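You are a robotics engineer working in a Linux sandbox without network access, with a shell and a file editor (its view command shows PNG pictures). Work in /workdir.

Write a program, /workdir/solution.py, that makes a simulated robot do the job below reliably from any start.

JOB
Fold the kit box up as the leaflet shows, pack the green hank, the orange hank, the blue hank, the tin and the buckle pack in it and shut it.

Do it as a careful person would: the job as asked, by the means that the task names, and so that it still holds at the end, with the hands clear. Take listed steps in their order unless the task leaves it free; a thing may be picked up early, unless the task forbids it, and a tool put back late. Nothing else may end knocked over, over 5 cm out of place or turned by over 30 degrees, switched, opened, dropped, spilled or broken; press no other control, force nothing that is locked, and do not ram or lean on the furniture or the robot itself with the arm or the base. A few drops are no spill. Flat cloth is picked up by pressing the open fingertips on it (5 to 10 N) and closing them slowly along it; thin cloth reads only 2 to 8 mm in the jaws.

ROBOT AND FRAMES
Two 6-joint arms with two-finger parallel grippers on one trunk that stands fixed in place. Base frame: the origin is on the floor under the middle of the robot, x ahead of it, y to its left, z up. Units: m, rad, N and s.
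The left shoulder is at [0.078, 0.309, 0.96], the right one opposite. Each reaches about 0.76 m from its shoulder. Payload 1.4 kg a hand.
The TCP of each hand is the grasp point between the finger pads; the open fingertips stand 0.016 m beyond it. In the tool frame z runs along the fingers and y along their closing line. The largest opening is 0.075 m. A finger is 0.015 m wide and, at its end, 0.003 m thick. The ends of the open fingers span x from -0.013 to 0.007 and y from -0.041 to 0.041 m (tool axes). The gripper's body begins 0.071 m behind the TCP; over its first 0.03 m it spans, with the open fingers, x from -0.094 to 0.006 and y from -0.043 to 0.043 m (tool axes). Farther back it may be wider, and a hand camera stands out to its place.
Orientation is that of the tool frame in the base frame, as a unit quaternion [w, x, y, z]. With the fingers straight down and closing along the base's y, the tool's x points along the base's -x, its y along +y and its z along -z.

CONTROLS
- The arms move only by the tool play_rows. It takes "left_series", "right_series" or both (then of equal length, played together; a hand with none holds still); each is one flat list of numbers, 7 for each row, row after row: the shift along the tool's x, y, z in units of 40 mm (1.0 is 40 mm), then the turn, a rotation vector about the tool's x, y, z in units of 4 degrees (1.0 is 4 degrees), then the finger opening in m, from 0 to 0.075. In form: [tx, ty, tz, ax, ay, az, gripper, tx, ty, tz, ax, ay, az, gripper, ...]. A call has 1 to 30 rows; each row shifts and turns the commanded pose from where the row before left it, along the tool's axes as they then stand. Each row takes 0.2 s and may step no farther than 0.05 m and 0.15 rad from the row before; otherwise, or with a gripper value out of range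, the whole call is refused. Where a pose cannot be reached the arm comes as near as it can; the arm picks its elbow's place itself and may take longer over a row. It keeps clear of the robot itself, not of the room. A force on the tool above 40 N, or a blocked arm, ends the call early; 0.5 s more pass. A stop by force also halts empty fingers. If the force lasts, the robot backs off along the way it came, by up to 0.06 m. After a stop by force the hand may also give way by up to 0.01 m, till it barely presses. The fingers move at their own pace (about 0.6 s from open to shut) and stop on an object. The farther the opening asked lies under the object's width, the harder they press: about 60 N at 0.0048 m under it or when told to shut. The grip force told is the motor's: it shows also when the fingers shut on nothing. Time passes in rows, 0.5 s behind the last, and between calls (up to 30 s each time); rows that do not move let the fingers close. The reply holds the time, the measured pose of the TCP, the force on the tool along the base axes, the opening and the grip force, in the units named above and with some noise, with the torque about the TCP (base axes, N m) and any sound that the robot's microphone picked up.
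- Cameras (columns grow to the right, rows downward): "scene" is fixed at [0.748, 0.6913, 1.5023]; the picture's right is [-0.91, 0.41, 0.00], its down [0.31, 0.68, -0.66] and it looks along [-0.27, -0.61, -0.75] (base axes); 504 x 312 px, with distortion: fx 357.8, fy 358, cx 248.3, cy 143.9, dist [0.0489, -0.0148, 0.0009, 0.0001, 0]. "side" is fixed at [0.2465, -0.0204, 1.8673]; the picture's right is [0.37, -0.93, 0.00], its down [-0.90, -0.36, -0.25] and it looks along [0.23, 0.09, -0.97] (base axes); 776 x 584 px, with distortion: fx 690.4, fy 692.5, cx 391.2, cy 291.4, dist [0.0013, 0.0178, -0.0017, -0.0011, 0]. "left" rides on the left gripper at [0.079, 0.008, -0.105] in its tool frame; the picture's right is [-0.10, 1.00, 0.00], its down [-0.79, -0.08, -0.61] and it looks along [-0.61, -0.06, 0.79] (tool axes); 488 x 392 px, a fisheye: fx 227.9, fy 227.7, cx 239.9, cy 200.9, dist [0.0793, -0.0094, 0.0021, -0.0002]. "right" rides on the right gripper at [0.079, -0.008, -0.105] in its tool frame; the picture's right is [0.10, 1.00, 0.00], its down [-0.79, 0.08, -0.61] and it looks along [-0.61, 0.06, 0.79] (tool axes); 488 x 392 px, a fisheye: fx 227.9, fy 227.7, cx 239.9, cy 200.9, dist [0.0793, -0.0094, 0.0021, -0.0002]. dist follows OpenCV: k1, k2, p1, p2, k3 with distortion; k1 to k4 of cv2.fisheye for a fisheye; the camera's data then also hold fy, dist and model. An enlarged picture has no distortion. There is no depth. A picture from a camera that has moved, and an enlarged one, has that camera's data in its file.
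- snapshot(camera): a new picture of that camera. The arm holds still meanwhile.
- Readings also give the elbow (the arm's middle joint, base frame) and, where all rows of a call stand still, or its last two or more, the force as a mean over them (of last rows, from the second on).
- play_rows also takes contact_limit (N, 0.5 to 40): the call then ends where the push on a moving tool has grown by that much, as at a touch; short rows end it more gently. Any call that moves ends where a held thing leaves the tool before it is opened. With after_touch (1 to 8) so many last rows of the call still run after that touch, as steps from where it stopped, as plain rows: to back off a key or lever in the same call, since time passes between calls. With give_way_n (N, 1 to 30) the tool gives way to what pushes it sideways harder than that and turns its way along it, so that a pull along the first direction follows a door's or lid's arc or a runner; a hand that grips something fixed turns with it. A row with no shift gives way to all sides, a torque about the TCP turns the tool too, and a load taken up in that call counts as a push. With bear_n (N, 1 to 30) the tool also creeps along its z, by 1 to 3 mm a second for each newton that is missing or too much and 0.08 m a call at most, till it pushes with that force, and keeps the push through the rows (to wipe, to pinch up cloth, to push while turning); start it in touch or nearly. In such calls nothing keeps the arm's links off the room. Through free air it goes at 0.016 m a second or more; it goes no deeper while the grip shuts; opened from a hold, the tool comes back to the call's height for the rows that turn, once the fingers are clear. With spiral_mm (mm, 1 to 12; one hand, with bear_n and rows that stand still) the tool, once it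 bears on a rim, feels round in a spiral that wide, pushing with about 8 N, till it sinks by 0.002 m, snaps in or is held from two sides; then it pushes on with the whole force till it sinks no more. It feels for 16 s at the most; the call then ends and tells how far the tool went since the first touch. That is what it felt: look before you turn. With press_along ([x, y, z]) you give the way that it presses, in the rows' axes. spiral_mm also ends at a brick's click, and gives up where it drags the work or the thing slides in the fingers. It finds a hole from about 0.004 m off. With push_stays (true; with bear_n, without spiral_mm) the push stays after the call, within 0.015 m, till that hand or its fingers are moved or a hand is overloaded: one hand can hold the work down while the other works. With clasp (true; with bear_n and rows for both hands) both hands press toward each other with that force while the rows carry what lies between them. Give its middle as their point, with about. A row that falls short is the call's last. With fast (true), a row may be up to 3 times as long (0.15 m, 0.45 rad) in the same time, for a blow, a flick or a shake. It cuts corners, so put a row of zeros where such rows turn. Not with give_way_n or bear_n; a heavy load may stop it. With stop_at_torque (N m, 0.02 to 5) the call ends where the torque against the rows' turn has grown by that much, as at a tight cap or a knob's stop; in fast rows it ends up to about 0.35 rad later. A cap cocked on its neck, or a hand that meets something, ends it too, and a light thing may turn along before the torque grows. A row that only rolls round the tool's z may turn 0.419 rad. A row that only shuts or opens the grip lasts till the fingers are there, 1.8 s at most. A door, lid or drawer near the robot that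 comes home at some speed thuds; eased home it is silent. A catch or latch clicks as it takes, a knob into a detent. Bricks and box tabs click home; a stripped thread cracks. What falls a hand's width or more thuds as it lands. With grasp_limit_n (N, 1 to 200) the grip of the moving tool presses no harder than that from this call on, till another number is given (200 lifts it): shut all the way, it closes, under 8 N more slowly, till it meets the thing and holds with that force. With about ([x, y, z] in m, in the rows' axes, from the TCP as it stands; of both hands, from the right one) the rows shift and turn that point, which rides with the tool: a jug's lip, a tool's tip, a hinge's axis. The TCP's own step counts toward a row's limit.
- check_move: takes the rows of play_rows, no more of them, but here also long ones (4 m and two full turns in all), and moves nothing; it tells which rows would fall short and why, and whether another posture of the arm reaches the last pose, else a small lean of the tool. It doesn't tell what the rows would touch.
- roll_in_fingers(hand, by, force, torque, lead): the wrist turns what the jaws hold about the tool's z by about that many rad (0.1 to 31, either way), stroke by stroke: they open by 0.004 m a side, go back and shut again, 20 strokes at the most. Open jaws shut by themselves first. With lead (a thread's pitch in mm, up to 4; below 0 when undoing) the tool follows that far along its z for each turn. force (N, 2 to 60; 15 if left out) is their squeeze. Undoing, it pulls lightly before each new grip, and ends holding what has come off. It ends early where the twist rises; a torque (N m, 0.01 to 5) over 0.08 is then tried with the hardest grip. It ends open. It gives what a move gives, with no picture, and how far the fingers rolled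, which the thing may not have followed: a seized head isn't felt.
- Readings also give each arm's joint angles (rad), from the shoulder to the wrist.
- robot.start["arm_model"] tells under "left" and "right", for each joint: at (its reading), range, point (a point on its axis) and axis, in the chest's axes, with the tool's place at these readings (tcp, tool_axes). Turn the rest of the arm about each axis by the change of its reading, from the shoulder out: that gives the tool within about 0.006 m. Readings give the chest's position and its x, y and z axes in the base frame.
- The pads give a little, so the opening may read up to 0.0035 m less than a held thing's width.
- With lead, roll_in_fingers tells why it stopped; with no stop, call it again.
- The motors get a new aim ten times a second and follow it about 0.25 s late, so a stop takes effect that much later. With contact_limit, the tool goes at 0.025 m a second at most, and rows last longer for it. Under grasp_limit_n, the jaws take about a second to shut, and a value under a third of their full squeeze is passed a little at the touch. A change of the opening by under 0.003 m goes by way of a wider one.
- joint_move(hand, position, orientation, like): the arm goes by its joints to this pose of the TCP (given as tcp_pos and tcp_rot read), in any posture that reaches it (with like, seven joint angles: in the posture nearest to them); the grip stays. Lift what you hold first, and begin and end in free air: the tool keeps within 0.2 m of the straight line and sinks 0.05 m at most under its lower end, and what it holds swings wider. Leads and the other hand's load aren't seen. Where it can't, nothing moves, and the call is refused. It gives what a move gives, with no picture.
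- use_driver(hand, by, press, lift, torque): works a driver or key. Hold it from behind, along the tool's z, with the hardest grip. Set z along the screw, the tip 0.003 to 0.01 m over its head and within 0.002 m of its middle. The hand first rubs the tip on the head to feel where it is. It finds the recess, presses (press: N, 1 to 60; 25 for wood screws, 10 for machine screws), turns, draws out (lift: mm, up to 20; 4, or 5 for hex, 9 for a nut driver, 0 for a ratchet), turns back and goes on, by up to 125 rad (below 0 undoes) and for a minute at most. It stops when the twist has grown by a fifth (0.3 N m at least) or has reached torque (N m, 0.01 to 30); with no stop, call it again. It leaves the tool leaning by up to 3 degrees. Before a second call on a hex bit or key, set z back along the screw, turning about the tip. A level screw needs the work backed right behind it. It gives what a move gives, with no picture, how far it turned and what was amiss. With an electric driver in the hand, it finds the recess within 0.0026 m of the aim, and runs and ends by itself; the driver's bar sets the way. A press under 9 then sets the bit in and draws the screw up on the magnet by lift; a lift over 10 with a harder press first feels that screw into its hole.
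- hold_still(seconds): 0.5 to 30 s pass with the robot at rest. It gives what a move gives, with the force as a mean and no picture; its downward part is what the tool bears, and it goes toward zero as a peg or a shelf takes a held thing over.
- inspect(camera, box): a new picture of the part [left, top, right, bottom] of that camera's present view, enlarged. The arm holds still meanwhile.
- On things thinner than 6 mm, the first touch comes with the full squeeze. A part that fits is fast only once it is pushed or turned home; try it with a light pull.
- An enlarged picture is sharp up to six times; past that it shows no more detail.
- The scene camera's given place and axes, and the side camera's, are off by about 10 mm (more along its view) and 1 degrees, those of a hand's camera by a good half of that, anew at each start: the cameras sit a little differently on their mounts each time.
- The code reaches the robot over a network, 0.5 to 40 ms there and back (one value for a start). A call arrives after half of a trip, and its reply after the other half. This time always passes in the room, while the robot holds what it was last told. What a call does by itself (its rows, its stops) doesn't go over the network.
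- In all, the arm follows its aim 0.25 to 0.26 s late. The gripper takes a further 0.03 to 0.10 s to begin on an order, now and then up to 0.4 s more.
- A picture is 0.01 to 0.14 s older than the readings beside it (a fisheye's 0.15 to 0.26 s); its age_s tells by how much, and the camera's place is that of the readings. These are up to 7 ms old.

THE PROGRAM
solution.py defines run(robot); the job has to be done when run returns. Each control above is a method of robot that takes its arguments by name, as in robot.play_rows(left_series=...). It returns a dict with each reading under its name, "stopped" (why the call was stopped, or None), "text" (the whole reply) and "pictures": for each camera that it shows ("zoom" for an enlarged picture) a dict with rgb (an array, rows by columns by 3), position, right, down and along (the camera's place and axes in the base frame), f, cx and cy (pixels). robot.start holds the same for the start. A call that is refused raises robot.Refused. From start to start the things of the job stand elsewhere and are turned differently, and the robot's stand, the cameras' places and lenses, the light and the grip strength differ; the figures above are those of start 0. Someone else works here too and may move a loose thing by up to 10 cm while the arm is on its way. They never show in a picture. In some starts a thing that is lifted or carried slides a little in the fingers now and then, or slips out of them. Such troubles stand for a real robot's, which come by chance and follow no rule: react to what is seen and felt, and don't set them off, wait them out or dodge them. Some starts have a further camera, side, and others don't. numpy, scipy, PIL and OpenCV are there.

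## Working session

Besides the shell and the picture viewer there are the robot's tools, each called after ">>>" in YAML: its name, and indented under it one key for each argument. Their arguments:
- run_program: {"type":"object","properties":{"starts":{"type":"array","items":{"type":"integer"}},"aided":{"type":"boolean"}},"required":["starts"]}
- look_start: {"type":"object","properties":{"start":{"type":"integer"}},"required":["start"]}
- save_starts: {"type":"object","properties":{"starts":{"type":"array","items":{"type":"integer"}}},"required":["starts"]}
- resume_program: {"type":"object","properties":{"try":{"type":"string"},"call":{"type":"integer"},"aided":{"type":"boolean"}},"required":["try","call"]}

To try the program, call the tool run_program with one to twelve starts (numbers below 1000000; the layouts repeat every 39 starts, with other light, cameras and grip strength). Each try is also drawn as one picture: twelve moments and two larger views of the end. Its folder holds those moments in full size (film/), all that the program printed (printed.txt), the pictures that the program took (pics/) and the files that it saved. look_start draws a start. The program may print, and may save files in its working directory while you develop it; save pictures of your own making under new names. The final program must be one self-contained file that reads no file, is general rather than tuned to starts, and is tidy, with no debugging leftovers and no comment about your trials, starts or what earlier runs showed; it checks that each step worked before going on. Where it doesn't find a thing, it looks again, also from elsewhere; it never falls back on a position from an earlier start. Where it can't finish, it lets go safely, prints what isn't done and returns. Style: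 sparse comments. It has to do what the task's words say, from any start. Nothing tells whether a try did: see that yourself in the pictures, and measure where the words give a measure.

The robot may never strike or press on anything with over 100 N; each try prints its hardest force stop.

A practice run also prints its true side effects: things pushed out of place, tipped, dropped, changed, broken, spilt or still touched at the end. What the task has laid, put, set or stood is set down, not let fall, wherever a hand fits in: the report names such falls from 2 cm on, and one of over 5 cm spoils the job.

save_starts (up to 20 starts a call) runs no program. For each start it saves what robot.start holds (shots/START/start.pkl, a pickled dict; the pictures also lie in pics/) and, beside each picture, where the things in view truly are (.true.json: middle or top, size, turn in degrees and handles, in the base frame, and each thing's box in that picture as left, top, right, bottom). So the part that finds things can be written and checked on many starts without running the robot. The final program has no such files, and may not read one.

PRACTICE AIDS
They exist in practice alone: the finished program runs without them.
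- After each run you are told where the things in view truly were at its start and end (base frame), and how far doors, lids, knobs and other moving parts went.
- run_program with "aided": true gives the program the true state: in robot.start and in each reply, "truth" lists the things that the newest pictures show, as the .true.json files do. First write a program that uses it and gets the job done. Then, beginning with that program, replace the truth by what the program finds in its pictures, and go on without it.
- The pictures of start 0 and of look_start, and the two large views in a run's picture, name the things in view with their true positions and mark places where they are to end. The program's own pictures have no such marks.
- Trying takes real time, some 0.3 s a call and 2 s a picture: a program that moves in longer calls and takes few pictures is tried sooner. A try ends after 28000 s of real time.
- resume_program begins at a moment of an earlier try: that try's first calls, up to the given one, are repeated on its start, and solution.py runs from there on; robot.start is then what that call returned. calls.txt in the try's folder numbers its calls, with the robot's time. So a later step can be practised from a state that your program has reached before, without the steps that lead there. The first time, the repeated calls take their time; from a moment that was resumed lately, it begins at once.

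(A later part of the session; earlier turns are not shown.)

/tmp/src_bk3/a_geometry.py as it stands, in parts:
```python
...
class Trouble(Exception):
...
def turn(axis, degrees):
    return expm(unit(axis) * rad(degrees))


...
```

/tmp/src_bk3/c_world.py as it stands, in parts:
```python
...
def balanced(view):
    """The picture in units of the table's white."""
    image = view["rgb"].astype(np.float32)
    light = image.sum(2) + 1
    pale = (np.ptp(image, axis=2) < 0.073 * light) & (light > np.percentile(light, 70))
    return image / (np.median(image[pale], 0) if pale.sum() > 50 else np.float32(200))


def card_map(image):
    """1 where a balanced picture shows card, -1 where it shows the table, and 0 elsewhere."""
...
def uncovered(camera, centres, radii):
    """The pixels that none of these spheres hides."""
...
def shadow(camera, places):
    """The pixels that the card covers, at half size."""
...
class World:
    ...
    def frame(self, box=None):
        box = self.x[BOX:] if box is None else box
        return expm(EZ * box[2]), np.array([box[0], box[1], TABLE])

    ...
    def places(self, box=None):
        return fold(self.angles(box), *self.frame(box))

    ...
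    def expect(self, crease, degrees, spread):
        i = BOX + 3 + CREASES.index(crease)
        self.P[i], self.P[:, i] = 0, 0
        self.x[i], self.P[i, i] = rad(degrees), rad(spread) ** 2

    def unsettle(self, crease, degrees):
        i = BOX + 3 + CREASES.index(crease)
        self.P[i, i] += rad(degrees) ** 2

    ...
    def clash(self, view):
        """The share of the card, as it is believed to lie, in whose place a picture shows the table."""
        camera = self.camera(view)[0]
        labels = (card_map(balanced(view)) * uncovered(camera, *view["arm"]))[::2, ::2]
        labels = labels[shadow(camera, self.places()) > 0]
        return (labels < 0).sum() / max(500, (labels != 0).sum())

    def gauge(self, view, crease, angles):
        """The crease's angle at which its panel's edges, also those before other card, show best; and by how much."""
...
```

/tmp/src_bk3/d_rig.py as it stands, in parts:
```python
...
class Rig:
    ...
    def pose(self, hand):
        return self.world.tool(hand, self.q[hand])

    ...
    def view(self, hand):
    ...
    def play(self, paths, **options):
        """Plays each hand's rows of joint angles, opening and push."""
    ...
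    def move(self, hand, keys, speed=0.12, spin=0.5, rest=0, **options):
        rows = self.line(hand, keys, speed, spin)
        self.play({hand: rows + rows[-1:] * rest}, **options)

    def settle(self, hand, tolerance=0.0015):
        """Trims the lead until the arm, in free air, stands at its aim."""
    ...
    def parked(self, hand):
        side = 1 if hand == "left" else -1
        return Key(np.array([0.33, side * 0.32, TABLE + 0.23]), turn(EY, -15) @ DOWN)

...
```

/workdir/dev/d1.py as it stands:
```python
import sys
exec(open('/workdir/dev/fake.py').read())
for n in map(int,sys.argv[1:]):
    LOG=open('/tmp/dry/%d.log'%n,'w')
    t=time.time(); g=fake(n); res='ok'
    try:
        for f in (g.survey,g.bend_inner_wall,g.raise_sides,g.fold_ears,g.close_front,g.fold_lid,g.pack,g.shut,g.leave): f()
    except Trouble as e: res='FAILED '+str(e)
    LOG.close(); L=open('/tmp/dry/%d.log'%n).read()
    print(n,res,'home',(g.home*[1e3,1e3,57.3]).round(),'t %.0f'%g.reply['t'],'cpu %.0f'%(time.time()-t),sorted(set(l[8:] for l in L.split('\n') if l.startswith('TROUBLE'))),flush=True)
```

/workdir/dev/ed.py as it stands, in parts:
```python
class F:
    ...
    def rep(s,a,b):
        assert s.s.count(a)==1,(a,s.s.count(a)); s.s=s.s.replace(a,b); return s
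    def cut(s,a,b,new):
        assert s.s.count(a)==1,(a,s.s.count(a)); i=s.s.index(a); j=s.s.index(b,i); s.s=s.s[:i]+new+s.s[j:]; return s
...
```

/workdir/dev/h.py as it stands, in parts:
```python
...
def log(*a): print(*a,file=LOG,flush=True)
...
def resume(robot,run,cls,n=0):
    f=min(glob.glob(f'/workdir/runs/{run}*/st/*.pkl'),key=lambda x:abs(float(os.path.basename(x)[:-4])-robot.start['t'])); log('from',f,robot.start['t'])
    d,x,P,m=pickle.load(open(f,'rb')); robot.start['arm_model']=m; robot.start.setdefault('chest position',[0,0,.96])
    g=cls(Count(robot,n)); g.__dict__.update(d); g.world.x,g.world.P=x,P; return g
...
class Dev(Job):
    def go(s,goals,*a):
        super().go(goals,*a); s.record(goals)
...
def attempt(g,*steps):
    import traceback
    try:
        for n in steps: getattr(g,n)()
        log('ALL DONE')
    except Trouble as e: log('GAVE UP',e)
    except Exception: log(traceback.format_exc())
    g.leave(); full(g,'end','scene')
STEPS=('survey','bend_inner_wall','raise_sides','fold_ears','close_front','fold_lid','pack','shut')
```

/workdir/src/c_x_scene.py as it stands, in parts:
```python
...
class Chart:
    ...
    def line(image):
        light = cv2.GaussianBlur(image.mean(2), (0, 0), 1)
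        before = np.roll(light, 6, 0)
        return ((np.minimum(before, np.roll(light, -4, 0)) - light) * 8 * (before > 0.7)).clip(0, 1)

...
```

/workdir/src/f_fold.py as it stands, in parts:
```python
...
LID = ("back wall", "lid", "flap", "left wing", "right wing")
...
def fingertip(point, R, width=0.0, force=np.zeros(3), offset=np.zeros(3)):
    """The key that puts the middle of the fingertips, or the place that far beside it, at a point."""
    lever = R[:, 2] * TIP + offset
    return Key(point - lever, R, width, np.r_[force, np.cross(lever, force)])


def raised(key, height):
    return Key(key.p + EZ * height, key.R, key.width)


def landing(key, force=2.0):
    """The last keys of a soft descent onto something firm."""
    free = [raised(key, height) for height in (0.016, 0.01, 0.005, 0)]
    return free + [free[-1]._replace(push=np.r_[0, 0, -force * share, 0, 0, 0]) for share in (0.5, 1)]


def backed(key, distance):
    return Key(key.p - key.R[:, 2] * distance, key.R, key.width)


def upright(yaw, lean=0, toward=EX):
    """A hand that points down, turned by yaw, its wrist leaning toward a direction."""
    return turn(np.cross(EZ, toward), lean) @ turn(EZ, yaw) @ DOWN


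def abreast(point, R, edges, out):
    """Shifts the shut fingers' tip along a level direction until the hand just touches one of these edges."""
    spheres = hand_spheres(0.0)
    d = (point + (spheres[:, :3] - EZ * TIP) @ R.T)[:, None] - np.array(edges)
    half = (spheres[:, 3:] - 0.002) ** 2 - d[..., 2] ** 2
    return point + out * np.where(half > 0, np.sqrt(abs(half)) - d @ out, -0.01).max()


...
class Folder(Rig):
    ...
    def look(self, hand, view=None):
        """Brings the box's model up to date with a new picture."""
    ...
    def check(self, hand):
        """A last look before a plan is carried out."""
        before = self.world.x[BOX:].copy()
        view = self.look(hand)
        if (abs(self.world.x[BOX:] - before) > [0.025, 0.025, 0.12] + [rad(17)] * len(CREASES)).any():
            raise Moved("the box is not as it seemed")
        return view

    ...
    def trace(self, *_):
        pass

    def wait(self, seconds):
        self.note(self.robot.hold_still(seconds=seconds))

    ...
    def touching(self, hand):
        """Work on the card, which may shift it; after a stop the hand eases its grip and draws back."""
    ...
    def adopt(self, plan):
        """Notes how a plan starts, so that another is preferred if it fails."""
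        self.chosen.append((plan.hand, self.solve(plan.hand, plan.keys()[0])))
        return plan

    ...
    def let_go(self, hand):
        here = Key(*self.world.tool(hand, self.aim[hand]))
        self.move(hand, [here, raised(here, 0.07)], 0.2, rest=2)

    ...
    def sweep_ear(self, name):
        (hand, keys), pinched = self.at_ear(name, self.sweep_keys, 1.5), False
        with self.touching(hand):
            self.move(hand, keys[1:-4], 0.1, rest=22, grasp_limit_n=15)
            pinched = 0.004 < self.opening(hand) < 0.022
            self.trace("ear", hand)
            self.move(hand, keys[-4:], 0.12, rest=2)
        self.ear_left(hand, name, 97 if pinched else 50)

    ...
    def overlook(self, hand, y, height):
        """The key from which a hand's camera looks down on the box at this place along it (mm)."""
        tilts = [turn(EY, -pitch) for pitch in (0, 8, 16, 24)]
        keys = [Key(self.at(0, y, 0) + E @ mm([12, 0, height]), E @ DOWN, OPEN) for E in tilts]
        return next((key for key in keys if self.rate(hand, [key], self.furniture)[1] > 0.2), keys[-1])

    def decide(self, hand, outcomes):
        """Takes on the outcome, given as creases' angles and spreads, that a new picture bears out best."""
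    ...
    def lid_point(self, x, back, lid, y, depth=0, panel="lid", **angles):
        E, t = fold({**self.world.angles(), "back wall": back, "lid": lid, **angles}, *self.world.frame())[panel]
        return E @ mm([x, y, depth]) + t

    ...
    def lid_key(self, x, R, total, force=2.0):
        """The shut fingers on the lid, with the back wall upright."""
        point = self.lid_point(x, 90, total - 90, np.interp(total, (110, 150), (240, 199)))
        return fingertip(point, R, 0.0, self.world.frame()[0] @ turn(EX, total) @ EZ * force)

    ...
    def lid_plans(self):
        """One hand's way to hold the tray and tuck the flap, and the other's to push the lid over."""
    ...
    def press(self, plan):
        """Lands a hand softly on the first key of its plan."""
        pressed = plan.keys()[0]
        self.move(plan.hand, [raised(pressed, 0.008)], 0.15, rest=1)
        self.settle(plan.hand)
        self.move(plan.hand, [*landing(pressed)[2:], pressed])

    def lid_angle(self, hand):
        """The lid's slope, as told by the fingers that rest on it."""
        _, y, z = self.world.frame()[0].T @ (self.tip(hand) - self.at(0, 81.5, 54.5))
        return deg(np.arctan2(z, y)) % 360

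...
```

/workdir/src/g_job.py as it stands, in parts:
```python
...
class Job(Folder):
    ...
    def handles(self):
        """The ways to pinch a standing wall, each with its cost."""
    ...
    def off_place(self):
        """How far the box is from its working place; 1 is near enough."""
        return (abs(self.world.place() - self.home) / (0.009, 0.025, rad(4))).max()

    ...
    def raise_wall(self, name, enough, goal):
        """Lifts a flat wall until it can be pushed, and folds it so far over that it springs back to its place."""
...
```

```bash
cd /workdir; sed -n 1,361p src/c_world.py
```

```text
ARM_ERRORS = 22
BOX = 2 * ARM_ERRORS
APEXES = np.array([[0.0057, -0.0395, TIP], [0.0057, 0.0395, TIP]])


def placed(view, position, A):
    return {**view, "position": position, "right": A[:, 0], "down": A[:, 1], "along": A[:, 2]}


def sample(image, pixels):
    pixels = pixels.astype(np.float32)
    return cv2.remap(image, pixels[..., 0], pixels[..., 1], cv2.INTER_LINEAR)


def balanced(view):
    """The picture in units of the table's white."""
    image = view["rgb"].astype(np.float32)
    light = image.sum(2) + 1
    pale = (np.ptp(image, axis=2) < 0.073 * light) & (light > np.percentile(light, 70))
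    return image / (np.median(image[pale], 0) if pale.sum() > 50 else np.float32(200))


def card_map(image):
    """1 where a balanced picture shows card, -1 where it shows the table, and 0 elsewhere."""
    r, g, b = np.moveaxis(cv2.GaussianBlur(image, (0, 0), 0.8), 2, 0)
    light = (r + g + b) / 3 + 1e-3
    warm, hue = (r - b) / light, (g - b) / (r - b + 1e-6)
    card = (warm > 0.28) & (warm < 0.95) & (hue > 0.3) & (hue < 0.72) & (light > 0.1)
    return card.astype(np.float32) - ((abs(warm) < 0.16) & (light > 0.42))


def uncovered(camera, centres, radii):
    """The pixels that none of these spheres hides."""
    mask = np.ones(camera["rgb"].shape[:2], np.uint8)
    circle = np.exp(2j * np.pi * np.arange(12) / 12)
    for centre, radius in zip(centres, radii):
        ray = unit(centre - camera["position"])
        if ray @ camera["along"] > 0.1:
            side = unit(np.cross(ray, camera["down"]))
            ring = centre + radius * (np.outer(circle.real, side) + np.outer(circle.imag, np.cross(ray, side)))
            cv2.fillPoly(mask, [project(camera, ring).clip(-9999, 9999).astype(np.int32)], 0)
    return mask


def shadow(camera, places):
    """The pixels that the card covers, at half size."""
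    mask = np.zeros((np.array(camera["rgb"].shape[:2]) + 1) // 2, np.uint8)
    rings = [RINGS[name] @ R.T + t for name, (R, t) in places.items()]
    pixels = (project(camera, np.vstack(rings)) * 8).clip(-99999, 99999).astype(np.int32)
    for ring in np.split(pixels, np.cumsum([len(ring) for ring in rings[:-1]])):
        cv2.fillPoly(mask, [ring], 1, shift=4)
    return mask


def open_edges(camera, places, names, clear=()):
    """Both ends, in the picture, of each piece of these panels' edges that no card hides."""
    rims = [(np.c_[RIMS[name][:, :2], np.full(len(RIMS[name]), CARD / 2)] @ places[name][0].T + places[name][1],
             RIMS[name][:, 2:] @ places[name][0][:, :2].T, RIMS[name][:, :1:-1] * [-1, 1] @ places[name][0][:, :2].T)
            for name in names]
    X, out, along = map(np.concatenate, zip(*rims))
    eye, solid = camera["position"], {name: place for name, place in places.items() if name not in clear}
    keep = (cast(solid, eye, X + out * 0.001)[1] > 0.96) & (unit(X - eye) @ camera["along"] > 0.3)
    return project(camera, (X - along * 0.003)[keep]), project(camera, (X + along * 0.003)[keep])


def find_fingertips(view):
    """Where the open fingers end in their own camera's picture, or None."""
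    expected = project(placed(view, view["mount"], view["axes"]), APEXES)
    light, found = view["rgb"].astype(np.float32).max(2), []
    for x, y in expected.astype(int):
        patch = cv2.resize(light[y - 30:y + 45, x - 30:x + 31], None, fx=4, fy=4, interpolation=cv2.INTER_CUBIC)
        level = (np.percentile(patch[-60:], 20) + np.percentile(patch[:120], 30)) / 2
        labels = cv2.connectedComponents((patch < level).astype(np.uint8))[1]
        low = labels[-8:][labels[-8:] > 0]
        if not len(low):
            return None
        rows, columns = np.nonzero(labels == np.bincount(low).argmax())
        top = rows.min()
        if top < 8 or np.ptp(columns[rows < top + 16]) > 48:
            return None
        found.append([(columns[rows < top + 8].mean() + 0.5) / 4 + x - 30.5, top / 4 + y - 30.5])
    split = np.diff(found - expected, axis=0)[0]
    return np.array(found) if abs(split[0]) < 18 and abs(split[1]) < 4.5 else None


class World:
    """A Kalman filter over both arms' errors, the box's place and its crease angles.

    An arm's errors are its joints' offsets and sag, its foot's shift and tilt, and its camera's shift and tilt.
    """

    def __init__(self, arms):
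        self.arms = arms
        arm = [0.01, 0.012, 0.012, 0.04, 0.04, 0.04, *rad([0.08, 0.1, 0.4, 0.7]), *[0.0015] * 3, 0.008, 0.014, 0.004,
               0.004, 0.004, 0.006, *[0.011] * 3]
        self.P = np.diag(np.square(arm * 2 + [0.01, 0.01, 0.03] + [1e-3] * len(CREASES)))
        self.x = np.zeros(len(self.P))

    def errors(self, hand):
        return self.x[HANDS.index(hand) * ARM_ERRORS:][:ARM_ERRORS]

    def weight_moments(self, hand, q):
        p, R, P, A = self.arms[hand].fk(q, True)
        centres = np.array([(P[1] + P[2]) / 2, (P[2] + P[3]) / 2, P[4], P[5], p + R @ [-0.04, 0, -0.09]])
        weights = np.array([13.7, 9.8, 4.4, 3.9, 6.9])
        levers = np.array([weights[j - 1:] @ (centres[j - 1:] - P[j]) for j in (1, 2, 3, 4)])
        return A[1:5, 1] * levers[:, 0] - A[1:5, 0] * levers[:, 1]

    def tool(self, hand, q, slopes=False):
        """The tool's true pose at these joint readings, and how it moves with the arm's errors."""
        arm, e, moments = self.arms[hand], self.errors(hand), self.weight_moments(hand, q)
        p, R, J = arm.jacobian(q + e[:6] + np.r_[0, e[6:10] * moments, 0])
        E, foot = expm(e[13:16]), arm.points[0]
        p, R = foot + E @ (p - foot) + e[10:13], E @ R
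        if not slopes:
            return p, R
        stand = np.eye(6)
        stand[:3, 3:] = -skew(p - foot)
        return p, R, np.hstack([J, J[:, 1:5] * moments, stand])

    def readings(self, hand, p, R, q):
        """The joint readings, near q, at which the tool truly has this pose."""
        limits = self.arms[hand].limits
        for _ in range(30):
            a, B, J = self.tool(hand, q, True)
            miss = np.r_[p - a, 0.2 * logm(R @ B.T)]
            if norm(miss) < 1e-4:
                break
            J = J[:, :6] * np.repeat([1, 0.2], 3)[:, None]
            step = J.T @ np.linalg.solve(J @ J.T + 1e-4 * np.eye(6), miss)
            q = np.clip(q + step * min(1, 0.5 / abs(step).max()), limits[:, 0] + 0.02, limits[:, 1] - 0.02)
        if norm(miss) > 0.008:
            raise Trouble(f"the {hand} hand cannot reach its aim")
        return q

    def camera(self, view):
        """A hand picture's camera at its true place, and how that place moves with the state."""
        e, k = self.errors(view["hand"]), HANDS.index(view["hand"]) * ARM_ERRORS
        p, R, J = self.tool(view["hand"], view["q"], True)
        position = p + R @ (view["mount"] + e[16:19])
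        J[:3] -= skew(position - p) @ J[3:]
        H = np.zeros((6, len(self.x)))
        H[:, k:k + 16], H[:3, k + 16:k + 19], H[3:, k + 19:k + 22] = J, R, R
        return placed(view, position, R @ expm(e[19:22]) @ view["axes"]), H

    def place(self):
        return self.x[BOX:BOX + 3].copy()

    def put(self, place, shift, degrees):
        k = slice(BOX, BOX + 3)
        self.x[k], self.P[k], self.P[:, k] = place, 0, 0
        self.loosen(shift, degrees)

    def frame(self, box=None):
        box = self.x[BOX:] if box is None else box
        return expm(EZ * box[2]), np.array([box[0], box[1], TABLE])

    def angles(self, box=None):
        return dict(zip(CREASES, deg((self.x[BOX:] if box is None else box)[3:])))

    def places(self, box=None):
        return fold(self.angles(box), *self.frame(box))

    def loosen(self, shift, degrees):
        k = np.arange(BOX, BOX + 3)
        self.P[k, k] += np.square([shift, shift, rad(degrees)])

    def expect(self, crease, degrees, spread):
        i = BOX + 3 + CREASES.index(crease)
        self.P[i], self.P[:, i] = 0, 0
        self.x[i], self.P[i, i] = rad(degrees), rad(spread) ** 2

    def unsettle(self, crease, degrees):
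        i = BOX + 3 + CREASES.index(crease)
        self.P[i, i] += rad(degrees) ** 2

    def see_fingertips(self, view):
        found = find_fingertips(view)
        if found is None:
            return

        def expected(e):
            return project(placed(view, view["mount"] + e[:3], expm(e[3:]) @ view["axes"]), APEXES).ravel()

        k, before = HANDS.index(view["hand"]) * ARM_ERRORS + 16, self.x.copy()
        for _ in range(3):
            e, H = self.x[k:k + 6], np.zeros((4, len(self.x)))
            H[:, k:k + 6] = np.array([(expected(e + d) - expected(e)) / 1e-5 for d in np.eye(6) * 1e-5]).T
            gain = self.P @ H.T @ np.linalg.inv(H @ self.P @ H.T + np.eye(4) * 0.16)
            self.x = before + gain @ (found.ravel() - expected(e) + H @ (self.x - before))
        self.P -= gain @ H @ self.P

    def silhouette(self, camera, box):
        """Points on the card's edges that stand against the table: place, direction, outward normal and panel."""
        places, eye, rows = self.places(box), camera["position"], []
        for i, (name, (R, t)) in enumerate(places.items()):
            at, out, e = RIMS[name][:, :2], RIMS[name][:, 2:], R.T @ (eye - t)
            z = np.where((((e[:2] - at) * out).sum(1) > 0) == (e[2] > CARD / 2), 0, CARD)
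            rows.append((np.c_[at, z] @ R.T + t, np.c_[-out[:, 1], out[:, 0], 0 * z] @ R.T,
                         np.c_[out, z / CARD - 0.5] @ R.T, np.full(len(z), i)))
        X, D, out, who = map(np.concatenate, zip(*rows))
        N = unit(np.cross(D, X - eye))
        N *= np.sign((N * out).sum(1))[:, None]
        pixels, size = project(camera, X), np.array(camera["rgb"].shape[1::-1])
        keep = ((pixels > 4) & (pixels < size - 5)).all(1) & (unit(X - eye) @ camera["along"] > 0.2)
        for beside in (0.003, 0.022):
            keep[keep] = cast(places, eye, (X + N * norm(X - eye, axis=1)[:, None] * beside)[keep])[0] < 0
        return X[keep], D[keep], N[keep], who[keep]

    def motion(self, X, who, box):
        """How points on the panels move with the box's place and creases."""
        places, M = self.places(box), np.zeros((len(X), 3, len(box)))
        M[:, 0, 0] = M[:, 1, 1] = 1
        M[:, :, 2] = np.cross(EZ, X - places["base"][1])
        for i, name in enumerate(PANELS):
            own = who == i
            while name != "base" and own.any():
                panel = PANELS[name]
                R, t = places[panel.parent]
                M[own, :, 3 + CREASES.index(name)] = np.cross(R @ panel.axis, X[own] - R @ panel.pivot - t)
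                name = panel.parent
        return M

    def linearised(self, camera, box):
        """The silhouette's pixels, their outward normals, and their shifts with the camera's and the box's state."""
        X, D, N, who = self.silhouette(camera, box)
        pixels = project(camera, X)
        G = np.stack([(project(camera, X + e) - pixels) / 1e-4 for e in np.eye(3) * 1e-4], 2)
        normal = unit(np.einsum("nij,nj->ni", G, D))[:, ::-1] * [1, -1]
        normal *= np.sign(np.einsum("ni,nij,nj->n", normal, G, N))[:, None]
        g = np.einsum("ni,nij->nj", normal, G)
        J = np.c_[-g, -np.cross(X - camera["position"], g), np.einsum("nj,njk->nk", g, self.motion(X, who, box))]
        return pixels, normal, J

    def varied(self, camera, d):
        A = expm(d[3:6]) @ np.c_[camera["right"], camera["down"], camera["along"]]
        return placed(camera, camera["position"] + d[:3], A), self.x[BOX:] + d[6:]

    def search(self, first, S, labels):
        """The change of the camera's and the box's state that lays the card's shape best over the labels."""
        spread = np.sqrt(S.diagonal())
        firmer = np.r_[np.ones(9), np.minimum(1, rad(8) / spread[9:])]
        prior = np.linalg.inv(S * np.outer(firmer, firmer))

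        def score(d):
            camera, box = self.varied(first, d)
            return cv2.sumElems(labels * shadow(camera, self.places(box)))[0] - 25 * np.sqrt(1 + d @ prior @ d)

        d = np.zeros(len(S))
        J = self.linearised(*self.varied(first, d))[2][:, :9]
        if len(J) < 10:
            return d
        root = np.linalg.cholesky(S[:9, :9])
        _, sizes, V = np.linalg.svd(J @ root / np.sqrt(len(J)), full_matrices=False)
        ways = [(size, np.r_[root @ v / size, d[9:]]) for size, v in zip(sizes, V)]
        creases = [(spread[i], np.eye(len(d))[i]) for i in range(9, len(d)) if spread[i] > rad(2)]
        best = score(d)
        for step in (16, 8, 4, 2):
            for _ in range(6):
                before = best
                moves = [[way * step * k for k in (-2, -1, 1, 2)] for size, way in ways if size > step / 8]
                moves += [[way * rad(step / 2) * k for k in range(-6, 7) if 0 < rad(step / 2) * abs(k) < 5 * size]
                          for size, way in creases]
                for line in moves:
                    best, d = max([(best, d)] + [(score(d + move), d + move) for move in line], key=lambda e: e[0])
                if best < before + 5:
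                    break
        return d

    def clash(self, view):
        """The share of the card, as it is believed to lie, in whose place a picture shows the table."""
        camera = self.camera(view)[0]
        labels = (card_map(balanced(view)) * uncovered(camera, *view["arm"]))[::2, ::2]
        labels = labels[shadow(camera, self.places()) > 0]
        return (labels < 0).sum() / max(500, (labels != 0).sum())

    def gauge(self, view, crease, angles):
        """The crease's angle at which its panel's edges, also those before other card, show best; and by how much."""
        image, camera = balanced(view), self.camera(view)[0]
        light = cv2.GaussianBlur(np.log(image.mean(2) + 0.06), (0, 0), 0.7)
        clear = uncovered(camera, *view["arm"]) & past_fingers(camera, image)
        labels, moving = (card_map(image) * clear)[::2, ::2], riders(crease)
        free = clear.astype(np.float32)
        for a, b in zip(*open_edges(camera, self.places(), set(PANELS) - set(moving), moving)):
            cv2.line(free, *np.round([a, b]).astype(int).tolist(), 0.3, 3)
        free *= clear

        def score(angle):
            places = fold({**self.angles(), crease: angle}, *self.frame())
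            a, b = open_edges(camera, places, moving)
            area = cv2.sumElems(labels * shadow(camera, places))[0] / 5
            if not len(a):
                return area
            across = unit(b - a)[:, ::-1] * [1, -1]
            lines = np.linspace(a, b, 5, axis=1)[:, :, None] + np.arange(-3, 4)[:, None] * across[:, None, None]
            profile = sample(light, lines.reshape(len(a), -1, 2)).reshape(len(a), 5, -1).mean(1)
            step = abs(profile[:, 2:] - profile[:, :-2]).max(1)
            weight = norm(b - a, axis=1) * sample(free, (a + b)[None] / 2)[0]
            return area + weight @ (np.minimum(step / 0.14, 1) - 0.5)

        scores = np.convolve(np.pad([score(angle) for angle in angles], 1, "edge"), [0.25, 0.5, 0.25], "valid")
        best = angles[scores.argmax()]
        return best, scores.max() - scores[abs(angles - best) > 15].max()

    def fit(self, view):
        """Fits the card to a hand picture, searching wider if need be; gives the share of its outline that matched."""
        best = self.fitted(view, 0)
        if best[0] < 0.8:
            bent = abs(self.x[BOX + 3:]) > rad(3)
            wide = self.fitted(view, np.r_[np.zeros(6), 0.008, 0.008, rad(3), rad(5) * bent])
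            best = wide if wide[0] > best[0] + 0.08 else best
        if best[0] > 0.5:
            self.x, self.P = best[1:]
        return best[0]

    def fitted(self, view, doubt):
        image = balanced(view)
        brown, light = image[..., 0] - image[..., 2], image.mean(2)
        first, H = self.camera(view)
        clear = uncovered(first, *view["arm"]) & past_fingers(first, image)
        H = np.vstack([H, np.eye(len(self.x))[BOX:]])
        noise = np.diag(np.square([0.0006] * 3 + [0.0025] * 3 + [1e-5] * (len(H) - 6)))
        S = H @ self.P @ H.T + noise + np.eye(len(H)) * doubt ** 2
        d = self.search(first, S, (card_map(image) * clear)[::2, ::2])
        jump = np.r_[np.zeros(BOX), d[6:]] ** 2
        P = self.P + np.diag(np.where(jump > 4 * self.P.diagonal(), jump, 0))
        S = H @ P @ H.T + noise
        prior = np.linalg.inv(S)
        for reach in (8, 6, 4, 3, 2, 2):
            pixels, normal, J = self.linearised(*self.varied(first, d))
            if len(J) < 25:
                return 0, self.x, self.P
            offset, found = find_edges(brown, light, pixels, normal, reach)
            seen = sample(clear * np.float32(1), pixels[None])[0] > 0.9
            step = np.zeros(len(d))
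            for _ in range(4):
                miss = offset - J @ step
                weight = found * seen / (1 + (miss / (0.3 * reach)) ** 2) / (0.5 * reach) ** 2
                information = J.T @ (J * weight[:, None]) + prior
                step = np.linalg.solve(information, J.T @ (weight * offset) - prior @ d)
            d = d + step
        matched = found & seen & (abs(miss) < 1)
        share = matched.sum() / max(50, (matched | seen & (sample(light, pixels[None])[0] > 0.3)).sum())
        gain = P @ H.T @ prior
        P -= gain @ (S - np.linalg.inv(information)) @ gain.T
        return share, self.x + gain @ d, (P + P.T) / 2


def find_edges(brown, light, pixels, normal, reach):
    """How far along each normal the card gives way to the table, and whether it does."""
    steps = np.arange(-reach - 4, reach + 4.01, 0.5)
    lines = pixels[:, None] + steps[None, :, None] * normal[:, None]
    B, L = cv2.GaussianBlur(sample(brown, lines), (9, 1), 1.6), sample(light, lines)
    before, after = B[:, 1:-15], B[:, 15:-1]
    drop = (B[:, 6:-10] - B[:, 10:-6]) * ((L[:, 15:-1] > 0.45) & (before > 0.1) & (after < 0.6 * before)) + 1e-6
    best = (drop * (1 - 0.3 * (steps[8:-8] / reach) ** 2)).argmax(1)
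    k, i = best.clip(1, drop.shape[1] - 2), np.arange(len(best))
    a, b, c = drop[i, k - 1], drop[i, k], drop[i, k + 1]
    return steps[k + 8] + 0.5 * np.clip(0.5 * (a - c) / (a - 2 * b + c - 1e-9), -1, 1), (b > 0.04) & (best == k)
```

```bash
cd /workdir; for s in 1 6 17 36; do grep -E "^[0-9]+ (grip|carried|down) |^pack " runs/092_start$s/log.txt | sed -e 's/stops so far.*//' | cut -c1-130 | head -32; echo; done
```

```text
pack green hank right 1.01 (0, -1, 28, 0, 0, 0) 0.16 ((-66, 0), 270, -1, np.int64(28), 0)
544 grip R tip 174 -214 2 | miss 1 1 -0 | F -5 1 4 | w 27.8 g 2 {'right front ear': 90, 'lid flap': 56, 'front wall': 90, 'inner w
550 carried R tip -65 -1 92 | miss 0 2 2 | F 1 -0 1 | w 27.5 g 18 {'left side': 90, 'left front ear': 90, 'wall top': 87, 'left ba
555 down R tip -69 -0 5 | miss 3 0 -1 | F -2 -2 8 | w 27.3 g 18 {'left side': 90, 'left front ear': 90, 'left back ear': 94, 'inne
pack orange hank right 0.1 (0, 1, 0, 0, 0, 0) 0.22 ((-26, 0), 90, 1, np.int64(0), 0)
565 grip R tip 21 -191 -1 | miss 2 1 3 | F 3 1 1 | w 27.7 g 7 {'front wall': 90, 'right front ear': 90, 'inner wall': 92, 'wall to
569 carried R tip -22 3 92 | miss 1 -2 2 | F -3 -3 -0 | w 27.6 g 18 {'wall top': 87, 'left side': 89, 'inner wall': 92, 'front wal
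573 down R tip -28 1 2 | miss 2 -1 2 | F 1 0 5 | w 27.6 g 18 {'left side': 89, 'inner wall': 92, 'front wall': 90, 'left back ear'
pack blue hank left 0.56 (0, 1, -15, 0, 0, 0) 1.7 ((14, 0), 270, 1, np.int64(-15), 0)
585 grip L tip -114 442 1 | miss 2 -0 1 | F -3 -0 6 | w 27.8 g 16 {'lid flap': 56, 'left lid wing': 90, 'wall top': 87, 'left fron
590 carried L tip 13 -1 95 | miss 1 2 -1 | F -5 4 -1 | w 27.5 g 18 {'wall top': 87, 'inner wall': 92, 'front wall': 90, 'right sid
595 down L tip 13 2 3 | miss 1 -2 1 | F -2 2 6 | w 27.5 g 18 {'inner wall': 92, 'front wall': 90, 'right side': 90, 'right back ea
pack tin right 1.17 (0, 1, -28, 0, 0, 0) 0.21 ((60, -32), 90, 1, np.int64(-28), 0)
607 grip R tip 222 -130 3 | miss -0 1 -1 | F 6 2 1 | w 40.2 g 0 {'right front ear': 90, 'right side': 90, 'lid flap': 56, 'front w
612 carried R tip 60 -33 93 | miss 0 1 1 | F 1 -0 2 | w 0.0 g 34 {'wall top': 87, 'right front ear': 90, 'right side': 90, 'inner 
617 down R tip 59 -33 5 | miss 1 1 -1 | F 1 -1 7 | w 0.0 g 34 {'right front ear': 90, 'right side': 90, 'inner wall': 92, 'front w
pack buckle pack left 1.08 (0, 1, -28, 0, 0, 0) 0.7 ((60, 29), 360, 1, np.int64(-28), 0)
628 grip L tip 91 501 3 | miss 2 0 -1 | F -3 -1 2 | w 35.6 g 7 {'lid flap': 56, 'wall top': 87, 'left front ear': 90, 'front wall'
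634 carried L tip 51 25 94 | miss 2 -0 1 | F -1 0 2 | w 35.4 g 18 {'right back ear': 94, 'right side': 90, 'wall top': 87, 'back w
638 down L tip 59 29 4 | miss 1 -0 -0 | F 3 -3 6 | w 35.4 g 18 {'right back ear': 94, 'right side': 90, 'back wall': 19, 'right fr
pack tin right 1.48 (30, 1, -40, 0, 0, 0) 0.59 ((60, -32), 90, 1, np.int64(-40), 0)
664 grip R tip 219 -134 3 | miss -0 -2 -1 | F -3 -0 4 | w 39.9 g 0 {'right front ear': 90, 'right side': 90, 'lid flap': 56, 'fron
669 carried R tip 59 -32 95 | miss 1 0 -1 | F 0 0 2 | w 0.0 g 28 {'wall top': 87, 'right front ear': 90, 'right side': 90, 'inner 
673 down R tip 63 -29 9 | miss -3 -3 -5 | F -0 -0 8 | w 0.0 g 28 {'right front ear': 90, 'right side': 90, 'inner wall': 92, 'fron
pack tin right 1.49 (0, 1, -40, 0, 0, 0) 0.61 ((60, -32), 90, 1, np.int64(-40), 0)
701 grip R tip 220 -122 4 | miss -1 2 -2 | F -9 -2 4 | w 40.1 g 1 {'right front ear': 90, 'right side': 90, 'lid flap': 56, 'front
706 carried R tip 62 -32 92 | miss -2 -0 2 | F 0 -1 1 | w 38.4 g 18 {'right front ear': 90, 'wall top': 87, 'right side': 90, 'inn
712 down R tip 62 -32 10 | miss -2 -0 -6 | F -0 -1 8 | w 37.9 g 18 {'right front ear': 90, 'right side': 89, 'inner wall': 93, 'fr

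pack green hank right 1.6 (0, 1, -15, 0.018, 0, 0) 0.36 ((-26, 0), 270, 1, np.int64(-15), 0.018)
758 grip R tip -14 464 1 | miss -3 -0 1 | F 2 -0 6 | w 27.9 g 18 
763 carried R tip -26 -20 93 | miss -2 1 1 | F 7 7 0 | w 27.8 g 18 
767 down R tip -24 -19 4 | miss -3 1 0 | F -1 -2 5 | w 27.8 g 18 
pack orange hank right 1.71 (0, -1, 15, 0, 0, 0) 0.29 ((14, 0), 90, -1, np.int64(15), 0)
778 grip R tip -169 246 1 | miss -1 -0 1 | F 4 1 3 | w 27.7 g 6 
784 carried R tip 13 1 92 | miss -2 0 2 | F -1 -2 2 | w 27.8 g 18 
788 down R tip 16 1 4 | miss -2 -1 0 | F -1 -1 6 | w 27.8 g 19 
pack blue hank left 0.62 (0, 1, -15, 0, 0, 0) 0.19 ((-66, 0), 90, 1, np.int64(-15), 0)
799 grip L tip 121 -336 1 | miss -2 -0 1 | F 1 -0 2 | w 27.8 g 14 
805 carried L tip -66 -4 94 | miss -1 1 0 | F 6 -3 0 | w 27.6 g 18 
809 down L tip -66 -1 4 | miss -0 1 0 | F 0 -0 5 | w 27.6 g 18 
pack tin right 0.58 (150, -1, 15, 0, 0, 0) 0.37 ((60, -32), 90, -1, np.int64(15), 0)
821 grip R tip 4 393 1 | miss -3 -0 1 | F 1 -1 4 | w 40.1 g 3 
827 carried R tip 66 -29 91 | miss -3 -2 3 | F 3 6 -1 | w 39.2 g 17 
832 down R tip 62 -30 4 | miss -2 -2 0 | F 0 1 6 | w 39.2 g 18 
pack buckle pack left 0.22 (0, -1, 0, 0, 0, 0) 0.18 ((60, 29), 270, -1, np.int64(0), 0)
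844 grip L tip 7 -248 -1 | miss -3 3 3 | F 7 -1 3 | w 35.5 g 18 
848 carried L tip 56 29 93 | miss -3 -1 0 | F 1 -1 2 | w 35.5 g 18 
852 down L tip 62 28 4 | miss -2 1 -0 | F -1 -0 6 | w 35.5 g 18 

pack green hank right 1.96 (0, 1, 15, 0, 0, -12) 0.13 ((-66, 0), 90, 1, np.int64(15), 0)
641 grip R tip -185 -362 5 | miss 3 -1 3 | F -1 0 2 | w 30.1 g 19 
646 carried R tip -66 0 92 | miss 1 -0 2 | F -0 1 2 | w 30.4 g 19 
652 down R tip -67 1 13 | miss 1 -1 -9 | F -1 -2 10 | w 30.4 g 19 
pack orange hank right 0.19 (0, 1, 0, 0, 0, 0) 0.14 ((-26, 0), 90, 1, np.int64(0), 0)
662 grip R tip 49 -295 -1 | miss 0 -1 3 | F -3 -1 1 | w 27.5 g 22 
666 carried R tip -25 1 93 | miss 3 -3 1 | F 3 3 -1 | w 27.5 g 22 
671 down R tip -28 0 2 | miss 2 -0 2 | F 0 -0 5 | w 27.5 g 22 
pack blue hank left 3.71 (0, 1, -15, 0, -30, -12) 2.68 ((14, 0), 278, 1, np.int64(-15), 0)
pack blue hank left 6.48 (0, 1, -15, 0, 30, 24) 2.74 ((14, 0), 278, 1, np.int64(-15), 0)
689 grip L tip -102 483 13 | miss 5 -2 2 | F 3 -0 0 | w 32.4 g 14 
694 carried L tip 11 -1 94 | miss 2 2 1 | F -2 3 -1 | w 29.9 g 19 
700 down L tip 15 -4 20 | miss -1 4 -16 | F 3 -6 10 | w 29.8 g 18 
pack tin right 0.11 (0, 1, 0, 0, 0, 0) 0.21 ((60, -32), 90, 1, np.int64(0), 0)
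711 grip R tip -32 -324 -1 | miss 3 1 3 | F 1 0 2 | w 40.0 g 19 
716 carried R tip 57 -29 93 | miss 3 -3 1 | F -6 -2 -1 | w 40.0 g 19 
721 down R tip 59 -32 2 | miss 1 0 2 | F 3 3 6 | w 40.0 g 19 
pack buckle pack left 2.68 (0, 1, 15, 0, -15, 12) 2.35 ((60, 29), 70, 1, np.int64(15), 0)
733 grip L tip -129 520 7 | miss 3 -0 2 | F -3 -1 4 | w 37.9 g 21 
738 carried L tip 56 29 91 | miss 2 0 3 | F -6 4 0 | w 37.9 g 21 
742 down L tip 62 23 25 | miss -2 6 -21 | F 0 -0 10 | w 37.8 g 20 
pack tin right 1.1 (120, 1, 0, 0, 0, -12) 0.15 ((60, -32), 90, 1, np.int64(0), 0)
768 grip R tip 55 -30 12 | miss -0 0 0 | F -1 -0 3 | w 40.0 g 20 
771 carried R tip 60 -34 92 | miss 0 2 2 | F -7 -3 -1 | w 40.0 g 21 
775 down R tip 60 -34 14 | miss 1 2 -10 | F 2 2 10 | w 40.0 g 20 
pack tin right 0.33 (120, 1, 0, 0, 0, 0) 0.15 ((60, -32), 90, 1, np.int64(0), 0)
802 grip R tip 55 -35 4 | miss 1 -0 1 | F -3 -1 1 | w 39.9 g 19 
804 carried R tip 59 -31 92 | miss 1 -1 3 | F -6 -3 -1 | w 39.9 g 19 
808 down R tip 58 -32 3 | miss 2 -0 1 | F -4 -0 5 | w 39.9 g 19 
pack tin right 1.44 (60, 1, -15, 0, 0, -12) 0.16 ((60, -32), 90, 1, np.int64(-15), 0)
834 grip R tip 55 -34 11 | miss 0 0 1 | F 1 0 2 | w 39.8 g 19 
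838 carried R tip 59 -32 91 | miss 1 0 3 | F -6 -2 0 | w 39.8 g 19 

pack green hank right 1.34 (0, -1, 15, 0, -15, 0) 0.4 ((14, 0), 90, -1, np.int64(15), 0)
710 grip R tip 90 421 2 | miss -3 3 0 | F -2 1 3 | w 29.7 g 16 {'lid flap': 56, 'right lid wing': 90, 'lid': -1, 'wall top': 88, '
716 carried R tip 17 0 94 | miss -3 2 -0 | F -4 -4 1 | w 29.1 g 18 {'wall top': 88, 'inner wall': 92, 'right side': 91, 'front wal
720 down R tip 17 -1 5 | miss -3 1 -1 | F 4 3 4 | w 27.8 g 17 {'inner wall': 92, 'right side': 91, 'front wall': 90, 'wall top': 8
pack orange hank right 2.2 (0, -1, -15, -0.018, 0, 0) 2.43 ((-66, 0), 278, -1, np.int64(-15), -0.018)
pack orange hank right 0.57 (0, -1, -15, 0, 0, 0) 2.98 ((-26, 0), 278, -1, np.int64(-15), 0)
738 grip R tip 120 347 2 | miss -2 2 -0 | F 3 -0 2 | w 28.0 g 8 {'lid flap': 56, 'right lid wing': 90, 'lid': -1, 'wall top': 87, 
745 carried R tip -16 3 93 | miss -7 -2 1 | F 6 3 0 | w 27.9 g 17 {'wall top': 87, 'inner wall': 92, 'left side': 91, 'front wall'
749 down R tip -25 -1 10 | miss -1 1 -6 | F 5 1 6 | w 27.9 g 17 {'left side': 92, 'inner wall': 92, 'front wall': 90, 'wall top': 
pack blue hank left 0.57 (0, 1, -15, 0, 0, 0) 0.2 ((-66, 0), 90, 1, np.int64(-15), 0)
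761 grip L tip 60 -278 2 | miss -3 -3 -0 | F 0 0 4 | w 27.7 g 7 {'lid flap': 56, 'right front ear': 90, 'front wall': 90, 'wall to
766 carried L tip -63 -1 91 | miss -0 -4 3 | F 4 -3 0 | w 27.7 g 17 {'left side': 92, 'left front ear': 90, 'wall top': 87, 'left 
771 down L tip -65 1 4 | miss -1 -1 -0 | F -1 1 6 | w 27.7 g 18 {'left side': 91, 'left back ear': 96, 'left front ear': 90, 'inne
pack tin right 0.67 (0, 1, -15, 0, 0, 0) 0.47 ((60, -32), 270, 1, np.int64(-15), 0)
782 grip R tip -100 364 1 | miss -2 0 1 | F 7 -1 3 | w 40.1 g 15 {'lid flap': 56, 'left lid wing': 101, 'lid': -1, 'right lid wing
788 carried R tip 71 -28 86 | miss -7 0 7 | F 8 7 -1 | w 40.0 g 17 {'right side': 91, 'right front ear': 90, 'wall top': 87, 'inne
793 down R tip 57 -35 24 | miss 3 3 -20 | F -1 -1 13 | w 40.0 g 17 {'right front ear': 90, 'right side': 91, 'inner wall': 92, 'wa
pack buckle pack left 0.8 (0, 1, -15, 0, 0, 0) 0.15 ((60, 29), 90, 1, np.int64(-15), 0)
805 grip L tip -85 -374 2 | miss -0 -2 -0 | F 9 1 2 | w 35.8 g 12 {'lid flap': 56, 'right lid wing': 90, 'lid': -2, 'left front ea
812 carried L tip 60 30 92 | miss 0 -2 2 | F 4 -4 -1 | w 35.8 g 18 {'right side': 89, 'right back ear': 94, 'right front ear': 90,
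816 down L tip 61 30 4 | miss -1 -1 -0 | F 0 -1 6 | w 35.8 g 18 {'right side': 89, 'right back ear': 94, 'back wall': 20, 'right f
```

```bash
cd /workdir; cp -r src /tmp/src_bk4; cat dev/ed.py dev/lib.py dev/fullrun.py; cat > dev/res.py <<'E'
exec(open('/workdir/dev/h.py').read())
NEXT={'bent':2,'side':2,'ear':3,'lifted':4,'tray':5,'wing':5,'flap':5,'raised':6,'hank':6,'tin':6,'pack':6,'packed':7}
def run(robot):
    import re
    st=os.getcwd().split('start')[-1].split('_')[0].split('/')[0]; t=robot.start['t']; best=None
    for f in glob.glob(f'/workdir/runs/*_start{st}/log.txt'):
        for m in re.finditer(r'^keep KEEP (.*) t ([\d.]+) call (\d+)',open(f).read(),re.M):
            e=(abs(float(m[2])-t),-NEXT[m[1].split()[-1]],f.split('/')[-2],m[1],int(m[3]))
            best=min(best or e,e)
    log('resume',best); g=resume(robot,best[2]+'/',Dev,best[4])
    if os.path.exists('/workdir/dev/pre.py'): exec(open('/workdir/dev/pre.py').read(),{**globals(),'g':g})
    k=-best[1]; last=int(open('/workdir/LAST').read()) if os.path.exists('/workdir/LAST') else 8
    attempt(g,*STEPS[k:max(last,k+1)])
E
sed -i "s#f'/workdir/runs/{run}\*/st/\*.pkl'#f'/workdir/runs/{run if run[-1]==chr(47) else run+chr(42)}/st/*.pkl'#" dev/h.py; grep -n "def resume" -A2 dev/h.py; grep -n "^keep" runs/092_start1/log.txt | tail -3
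```

```text
class F:
    def __init__(s,n): s.p='/workdir/src/'+n+'.py'; s.s=open(s.p).read()
    def rep(s,a,b):
        assert s.s.count(a)==1,(a,s.s.count(a)); s.s=s.s.replace(a,b); return s
    def cut(s,a,b,new):
        assert s.s.count(a)==1,(a,s.s.count(a)); i=s.s.index(a); j=s.s.index(b,i); s.s=s.s[:i]+new+s.s[j:]; return s
    def __enter__(s): return s
    def __exit__(s,t,*a):
        if t is None: open(s.p,'w').write(s.s)
import glob
for _f in sorted(glob.glob('/workdir/src/*.py')): exec(compile(open(_f).read(),_f,'exec'))
np.set_printoptions(precision=3, suppress=True, linewidth=200)
exec(open('/workdir/dev/h.py').read())
def run(robot):
    attempt(Dev(Count(robot,0)),*STEPS)
39:def resume(robot,run,cls,n=0):
40-    f=min(glob.glob(f'/workdir/runs/{run if run[-1]==chr(47) else run+chr(42)}/st/*.pkl'),key=lambda x:abs(float(os.path.basename(x)[:-4])-robot.start['t'])); log('from',f,robot.start['t'])
41-    d,x,P,m=pickle.load(open(f,'rb')); robot.start['arm_model']=m; robot.start.setdefault('chest position',[0,0,.96])
324:keep KEEP tin t 675.9 call 365
354:keep KEEP tin t 714.3 call 393
367:keep KEEP packed t 717.0 call 396
```

```bash
cd /workdir; cat > /tmp/e1.py <<'E'
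import sys; sys.path.insert(0,'/workdir/dev')
from ed import F
with F('c_world') as f:
    f.cut('    def clash(self, view):','    def gauge(','''    def overlap(self, view):
        """The share of the believed card that a picture shows as table, and of the card shown that is believed."""
        camera = self.camera(view)[0]
        labels = (card_map(balanced(view)) * uncovered(camera, *view["arm"]))[::2, ::2]
        within = labels[shadow(camera, self.places()) > 0]
        return (within < 0).sum() / max(500, (within != 0).sum()), (within > 0).sum() / max(500, (labels > 0).sum())

''')
with F('d_rig') as f:
    f.rep('''                self.play(paths, **({"fast": True} if speed > 1 else {}))
''','''                self.play(paths, fast=speed > 1, **({} if self.laden else {"grasp_limit_n": 200}))
''')
with F('f_fold') as f:
    f.rep('self.world.clash(view) > 0.1','self.world.overlap(view)[0] > 0.1')
    f.rep('world.fit(view) - 3 * world.clash(view)','world.fit(view) + np.dot(world.overlap(view), (-3, 2))')
    f.cut('    def lid_key(self','    def lid_plans(','''    def lid_key(self, x, R, total, force=2.0, pull=0.0):
        """The shut fingers on the lid, with the back wall upright."""
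        point = self.lid_point(x, 90, total - 90, np.interp(total, (110, 150), (240, 199)))
        return fingertip(point, R, 0.0, self.world.frame()[0] @ turn(EX, total) @ [0, pull, force])

    def push_keys(self, x, R):
        """The shut fingers push the lid over from behind; a lid that is bent already, close to its crease."""
        angles, B = self.world.angles(), self.world.frame()[0]
        start = angles["back wall"] + angles["lid"]
        reach, shift, end, push = (155, 50, 96 + angles["lid"], 4) if angles["lid"] > 20 else (240, 80, 110, 2.5)

        def key(total, bend=25, gap=0.0, force=push):
            back = min(total - angles["lid"], 90)
            edge, tip = (self.lid_point(x, back, total - back, y, 0, "flap", flap=angles["flap"] + bend) for y in (288, 333))
            beside = abreast(edge + R[:, 2] * min(0.04, edge[2] - TABLE - 0.015), R, [edge, tip], B[:, 1])
            share = np.clip((total - shift) / 30, 0, 1)
            point = beside * (1 - share) + self.lid_point(x, back, total - back, reach) * share + B[:, 1] * gap
            return fingertip(point, R, 0.0, B @ turn(EX, max(total, 60)) @ EZ * force)

        first = key(start, 0, 0.018, 0)
        keys = [backed(first, 0.09), first, *map(key, np.linspace(start, end, 8))]
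        return keys + [self.lid_key(x, R, max(total, end)) for total in (124, 138, 154, 180)]

    def tuck_keys(self, x, R, back=90, total=154, flap=58):
        """The shut fingers hold the tray by its front wall; then they fold the flap in and draw it down."""
        B = self.world.frame()[0]

        def on_flap(angle, force=0, gap=0):
            point = self.lid_point(x, back, total - back, 323, -2 - gap, "flap", flap=angle)
            return fingertip(point, R, 0.0, B @ turn(EX, total + angle) @ EZ * force)

        def at(y, z, force=(0, 0)):
            return fingertip(self.at(x, y, z), R, 0.0, B @ [0, *force])

        keys = [at(-80, 57, (4, -18)), at(-81, 62), at(-140, 105)]
        keys += [on_flap(flap, 0, 15), on_flap(flap), on_flap(80, 2.5), on_flap(102, 5)]
        return keys + [at(-66, 63, (5.5, 0)), at(-70, 63, (1, 0)), at(-95, 70), keys[2]]

''')
    f.cut('    def press(self, plan):','    def lid_angle(','''    def hold_ridge(self, plan):
        """Presses on the top of the front wall; where the fingers slip off it, they try a little farther over."""
        hand, (B, t), shift = plan.hand, self.world.frame(), 0.0
        for _ in range(4):
            pressed = plan.keys()[0]
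            pressed = pressed._replace(p=pressed.p + B[:, 1] * shift)
            self.move(hand, [raised(pressed, 0.008)], 0.15, rest=1)
            self.settle(hand)
            self.move(hand, [*landing(pressed)[2:], pressed], rest=2)
            self.trace("hold", None)
            _, y, z = B.T @ (self.tip(hand) - t)
            if z > 0.0485:
                return
            shift -= np.sign(y + 0.079) * 0.0035
            self.let_go(hand)
        raise Trouble("the fingers find no hold on the front wall")

''')
    i=f.s.index('    def shut_lid(self):')
    f.s=f.s[:i]+'''    def tuck_flap(self, tuck, push, back):
        """Folds the flap behind the front wall and presses the lid down; tells whether it went all the way."""
        front, rear, on_lid = tuck.hand, push.hand, partial(self.lid_key, *push.keys.args)

        def both(ours, theirs, speed):
            rows = self.line(front, ours, speed)
            self.play({front: rows, rear: self.line(rear, [theirs], norm(theirs.p - self.pose(rear)[0]) / (0.2 * len(rows)))})

        self.move(rear, [on_lid(153)], 0.06, rest=2)
        self.trace("lower %.0f" % self.lid_angle(rear), None)
        for name, angle, spread in (("back wall", back, 4), ("lid", self.lid_angle(rear) - back, 4)):
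            self.world.expect(name, angle, spread)
        self.world.unsettle("flap", 6)
        self.look(front)
        keys = tuck.keys(back, np.clip(self.lid_angle(rear), 148, 162), np.clip(self.angle("flap"), 35, 70))
        self.move(front, keys[3:5], 0.08)
        self.trace("touch", None)
        both(keys[5:7], on_lid(154, 2, 3), 0.03)
        self.trace("in", None)
        both(keys[7:8], on_lid(166, 3, 3), 0.02)
        self.trace("down", None)
        both(keys[8:9] * 4, on_lid(175, 7, 2), 0.01)
        self.trace("tucked %.0f" % self.lid_angle(rear), None)
        self.move(front, keys[9:])
        self.move(rear, [on_lid(181, 10)], 0.04, rest=4)
        self.trace("pressed %.1f" % self.lid_angle(rear), None)
        return self.lid_angle(rear) > 181

    def shut_lid(self):
        tuck, push = self.lid_plans()
        front, rear = self.adopt(tuck).hand, self.adopt(push).hand
        log("lid", front, round(tuck.cost, 2), tuck.keys.args[0], round(push.cost, 2), push.keys.args[0])
        self.go({front: raised(tuck.keys()[0], 0.06), rear: push.keys()[0]})
        self.check(rear)
        self.check(front)
        with self.touching(rear):
            self.hold_ridge(tuck)
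            self.move(rear, push.keys()[1:-2], 0.1)
            self.trace("pushed", None)
            self.move(front, tuck.keys()[1:3], 0.15)
            any(self.tuck_flap(tuck, push, back) for back in (90, 85, 85))
            self.wait(3)
            self.let_go(rear)
        self.go({hand: self.parked(hand) for hand in HANDS})
        self.go({front: self.overlook(front, -90, 170)})
        shut = {**{name: (89, 2) for name in LID}, "lid": (88, 6)}
        ajar = [{"back wall": (back, 12), "lid": (lid, 15), "flap": (60, 8)} for back, lid in ((50, 45), (80, 65))]
        self.decide(front, [shut, *ajar])
        self.trace("done", None)
'''
with F('g_job') as f:
    f.rep('''        if self.off_place() > slack and self.handles():''','''        if self.off_place() > slack * (1 + 2 * (self.angle("lid") > 20)) and self.handles():''')
    f.rep('self.raise_wall("flap", 41, 92)','self.raise_wall("flap", 47, 94)')
E
python3 /tmp/e1.py; grep -n "clash" src/*.py dev/*.py; sed -i 's/0.004 < self.opening(hand) < 0.022/0.004 < self.opening(hand) < 0.025/' src/f_fold.py; cp dev/res.py solution.py; python3 dev/d1.py 24 | tail -5
```

```text
dev/fake.py:5:World.fit=lambda *a,**k:1; World.see_fingertips=lambda *a:None; World.clash=lambda *a:0; World.gauge=lambda w,v,n,A:(w.angles()[n],99); show=lambda *a,**k:None; keep=lambda *a:None
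24 ok home [410. -40.   3.] t 515 cpu 27 []
```

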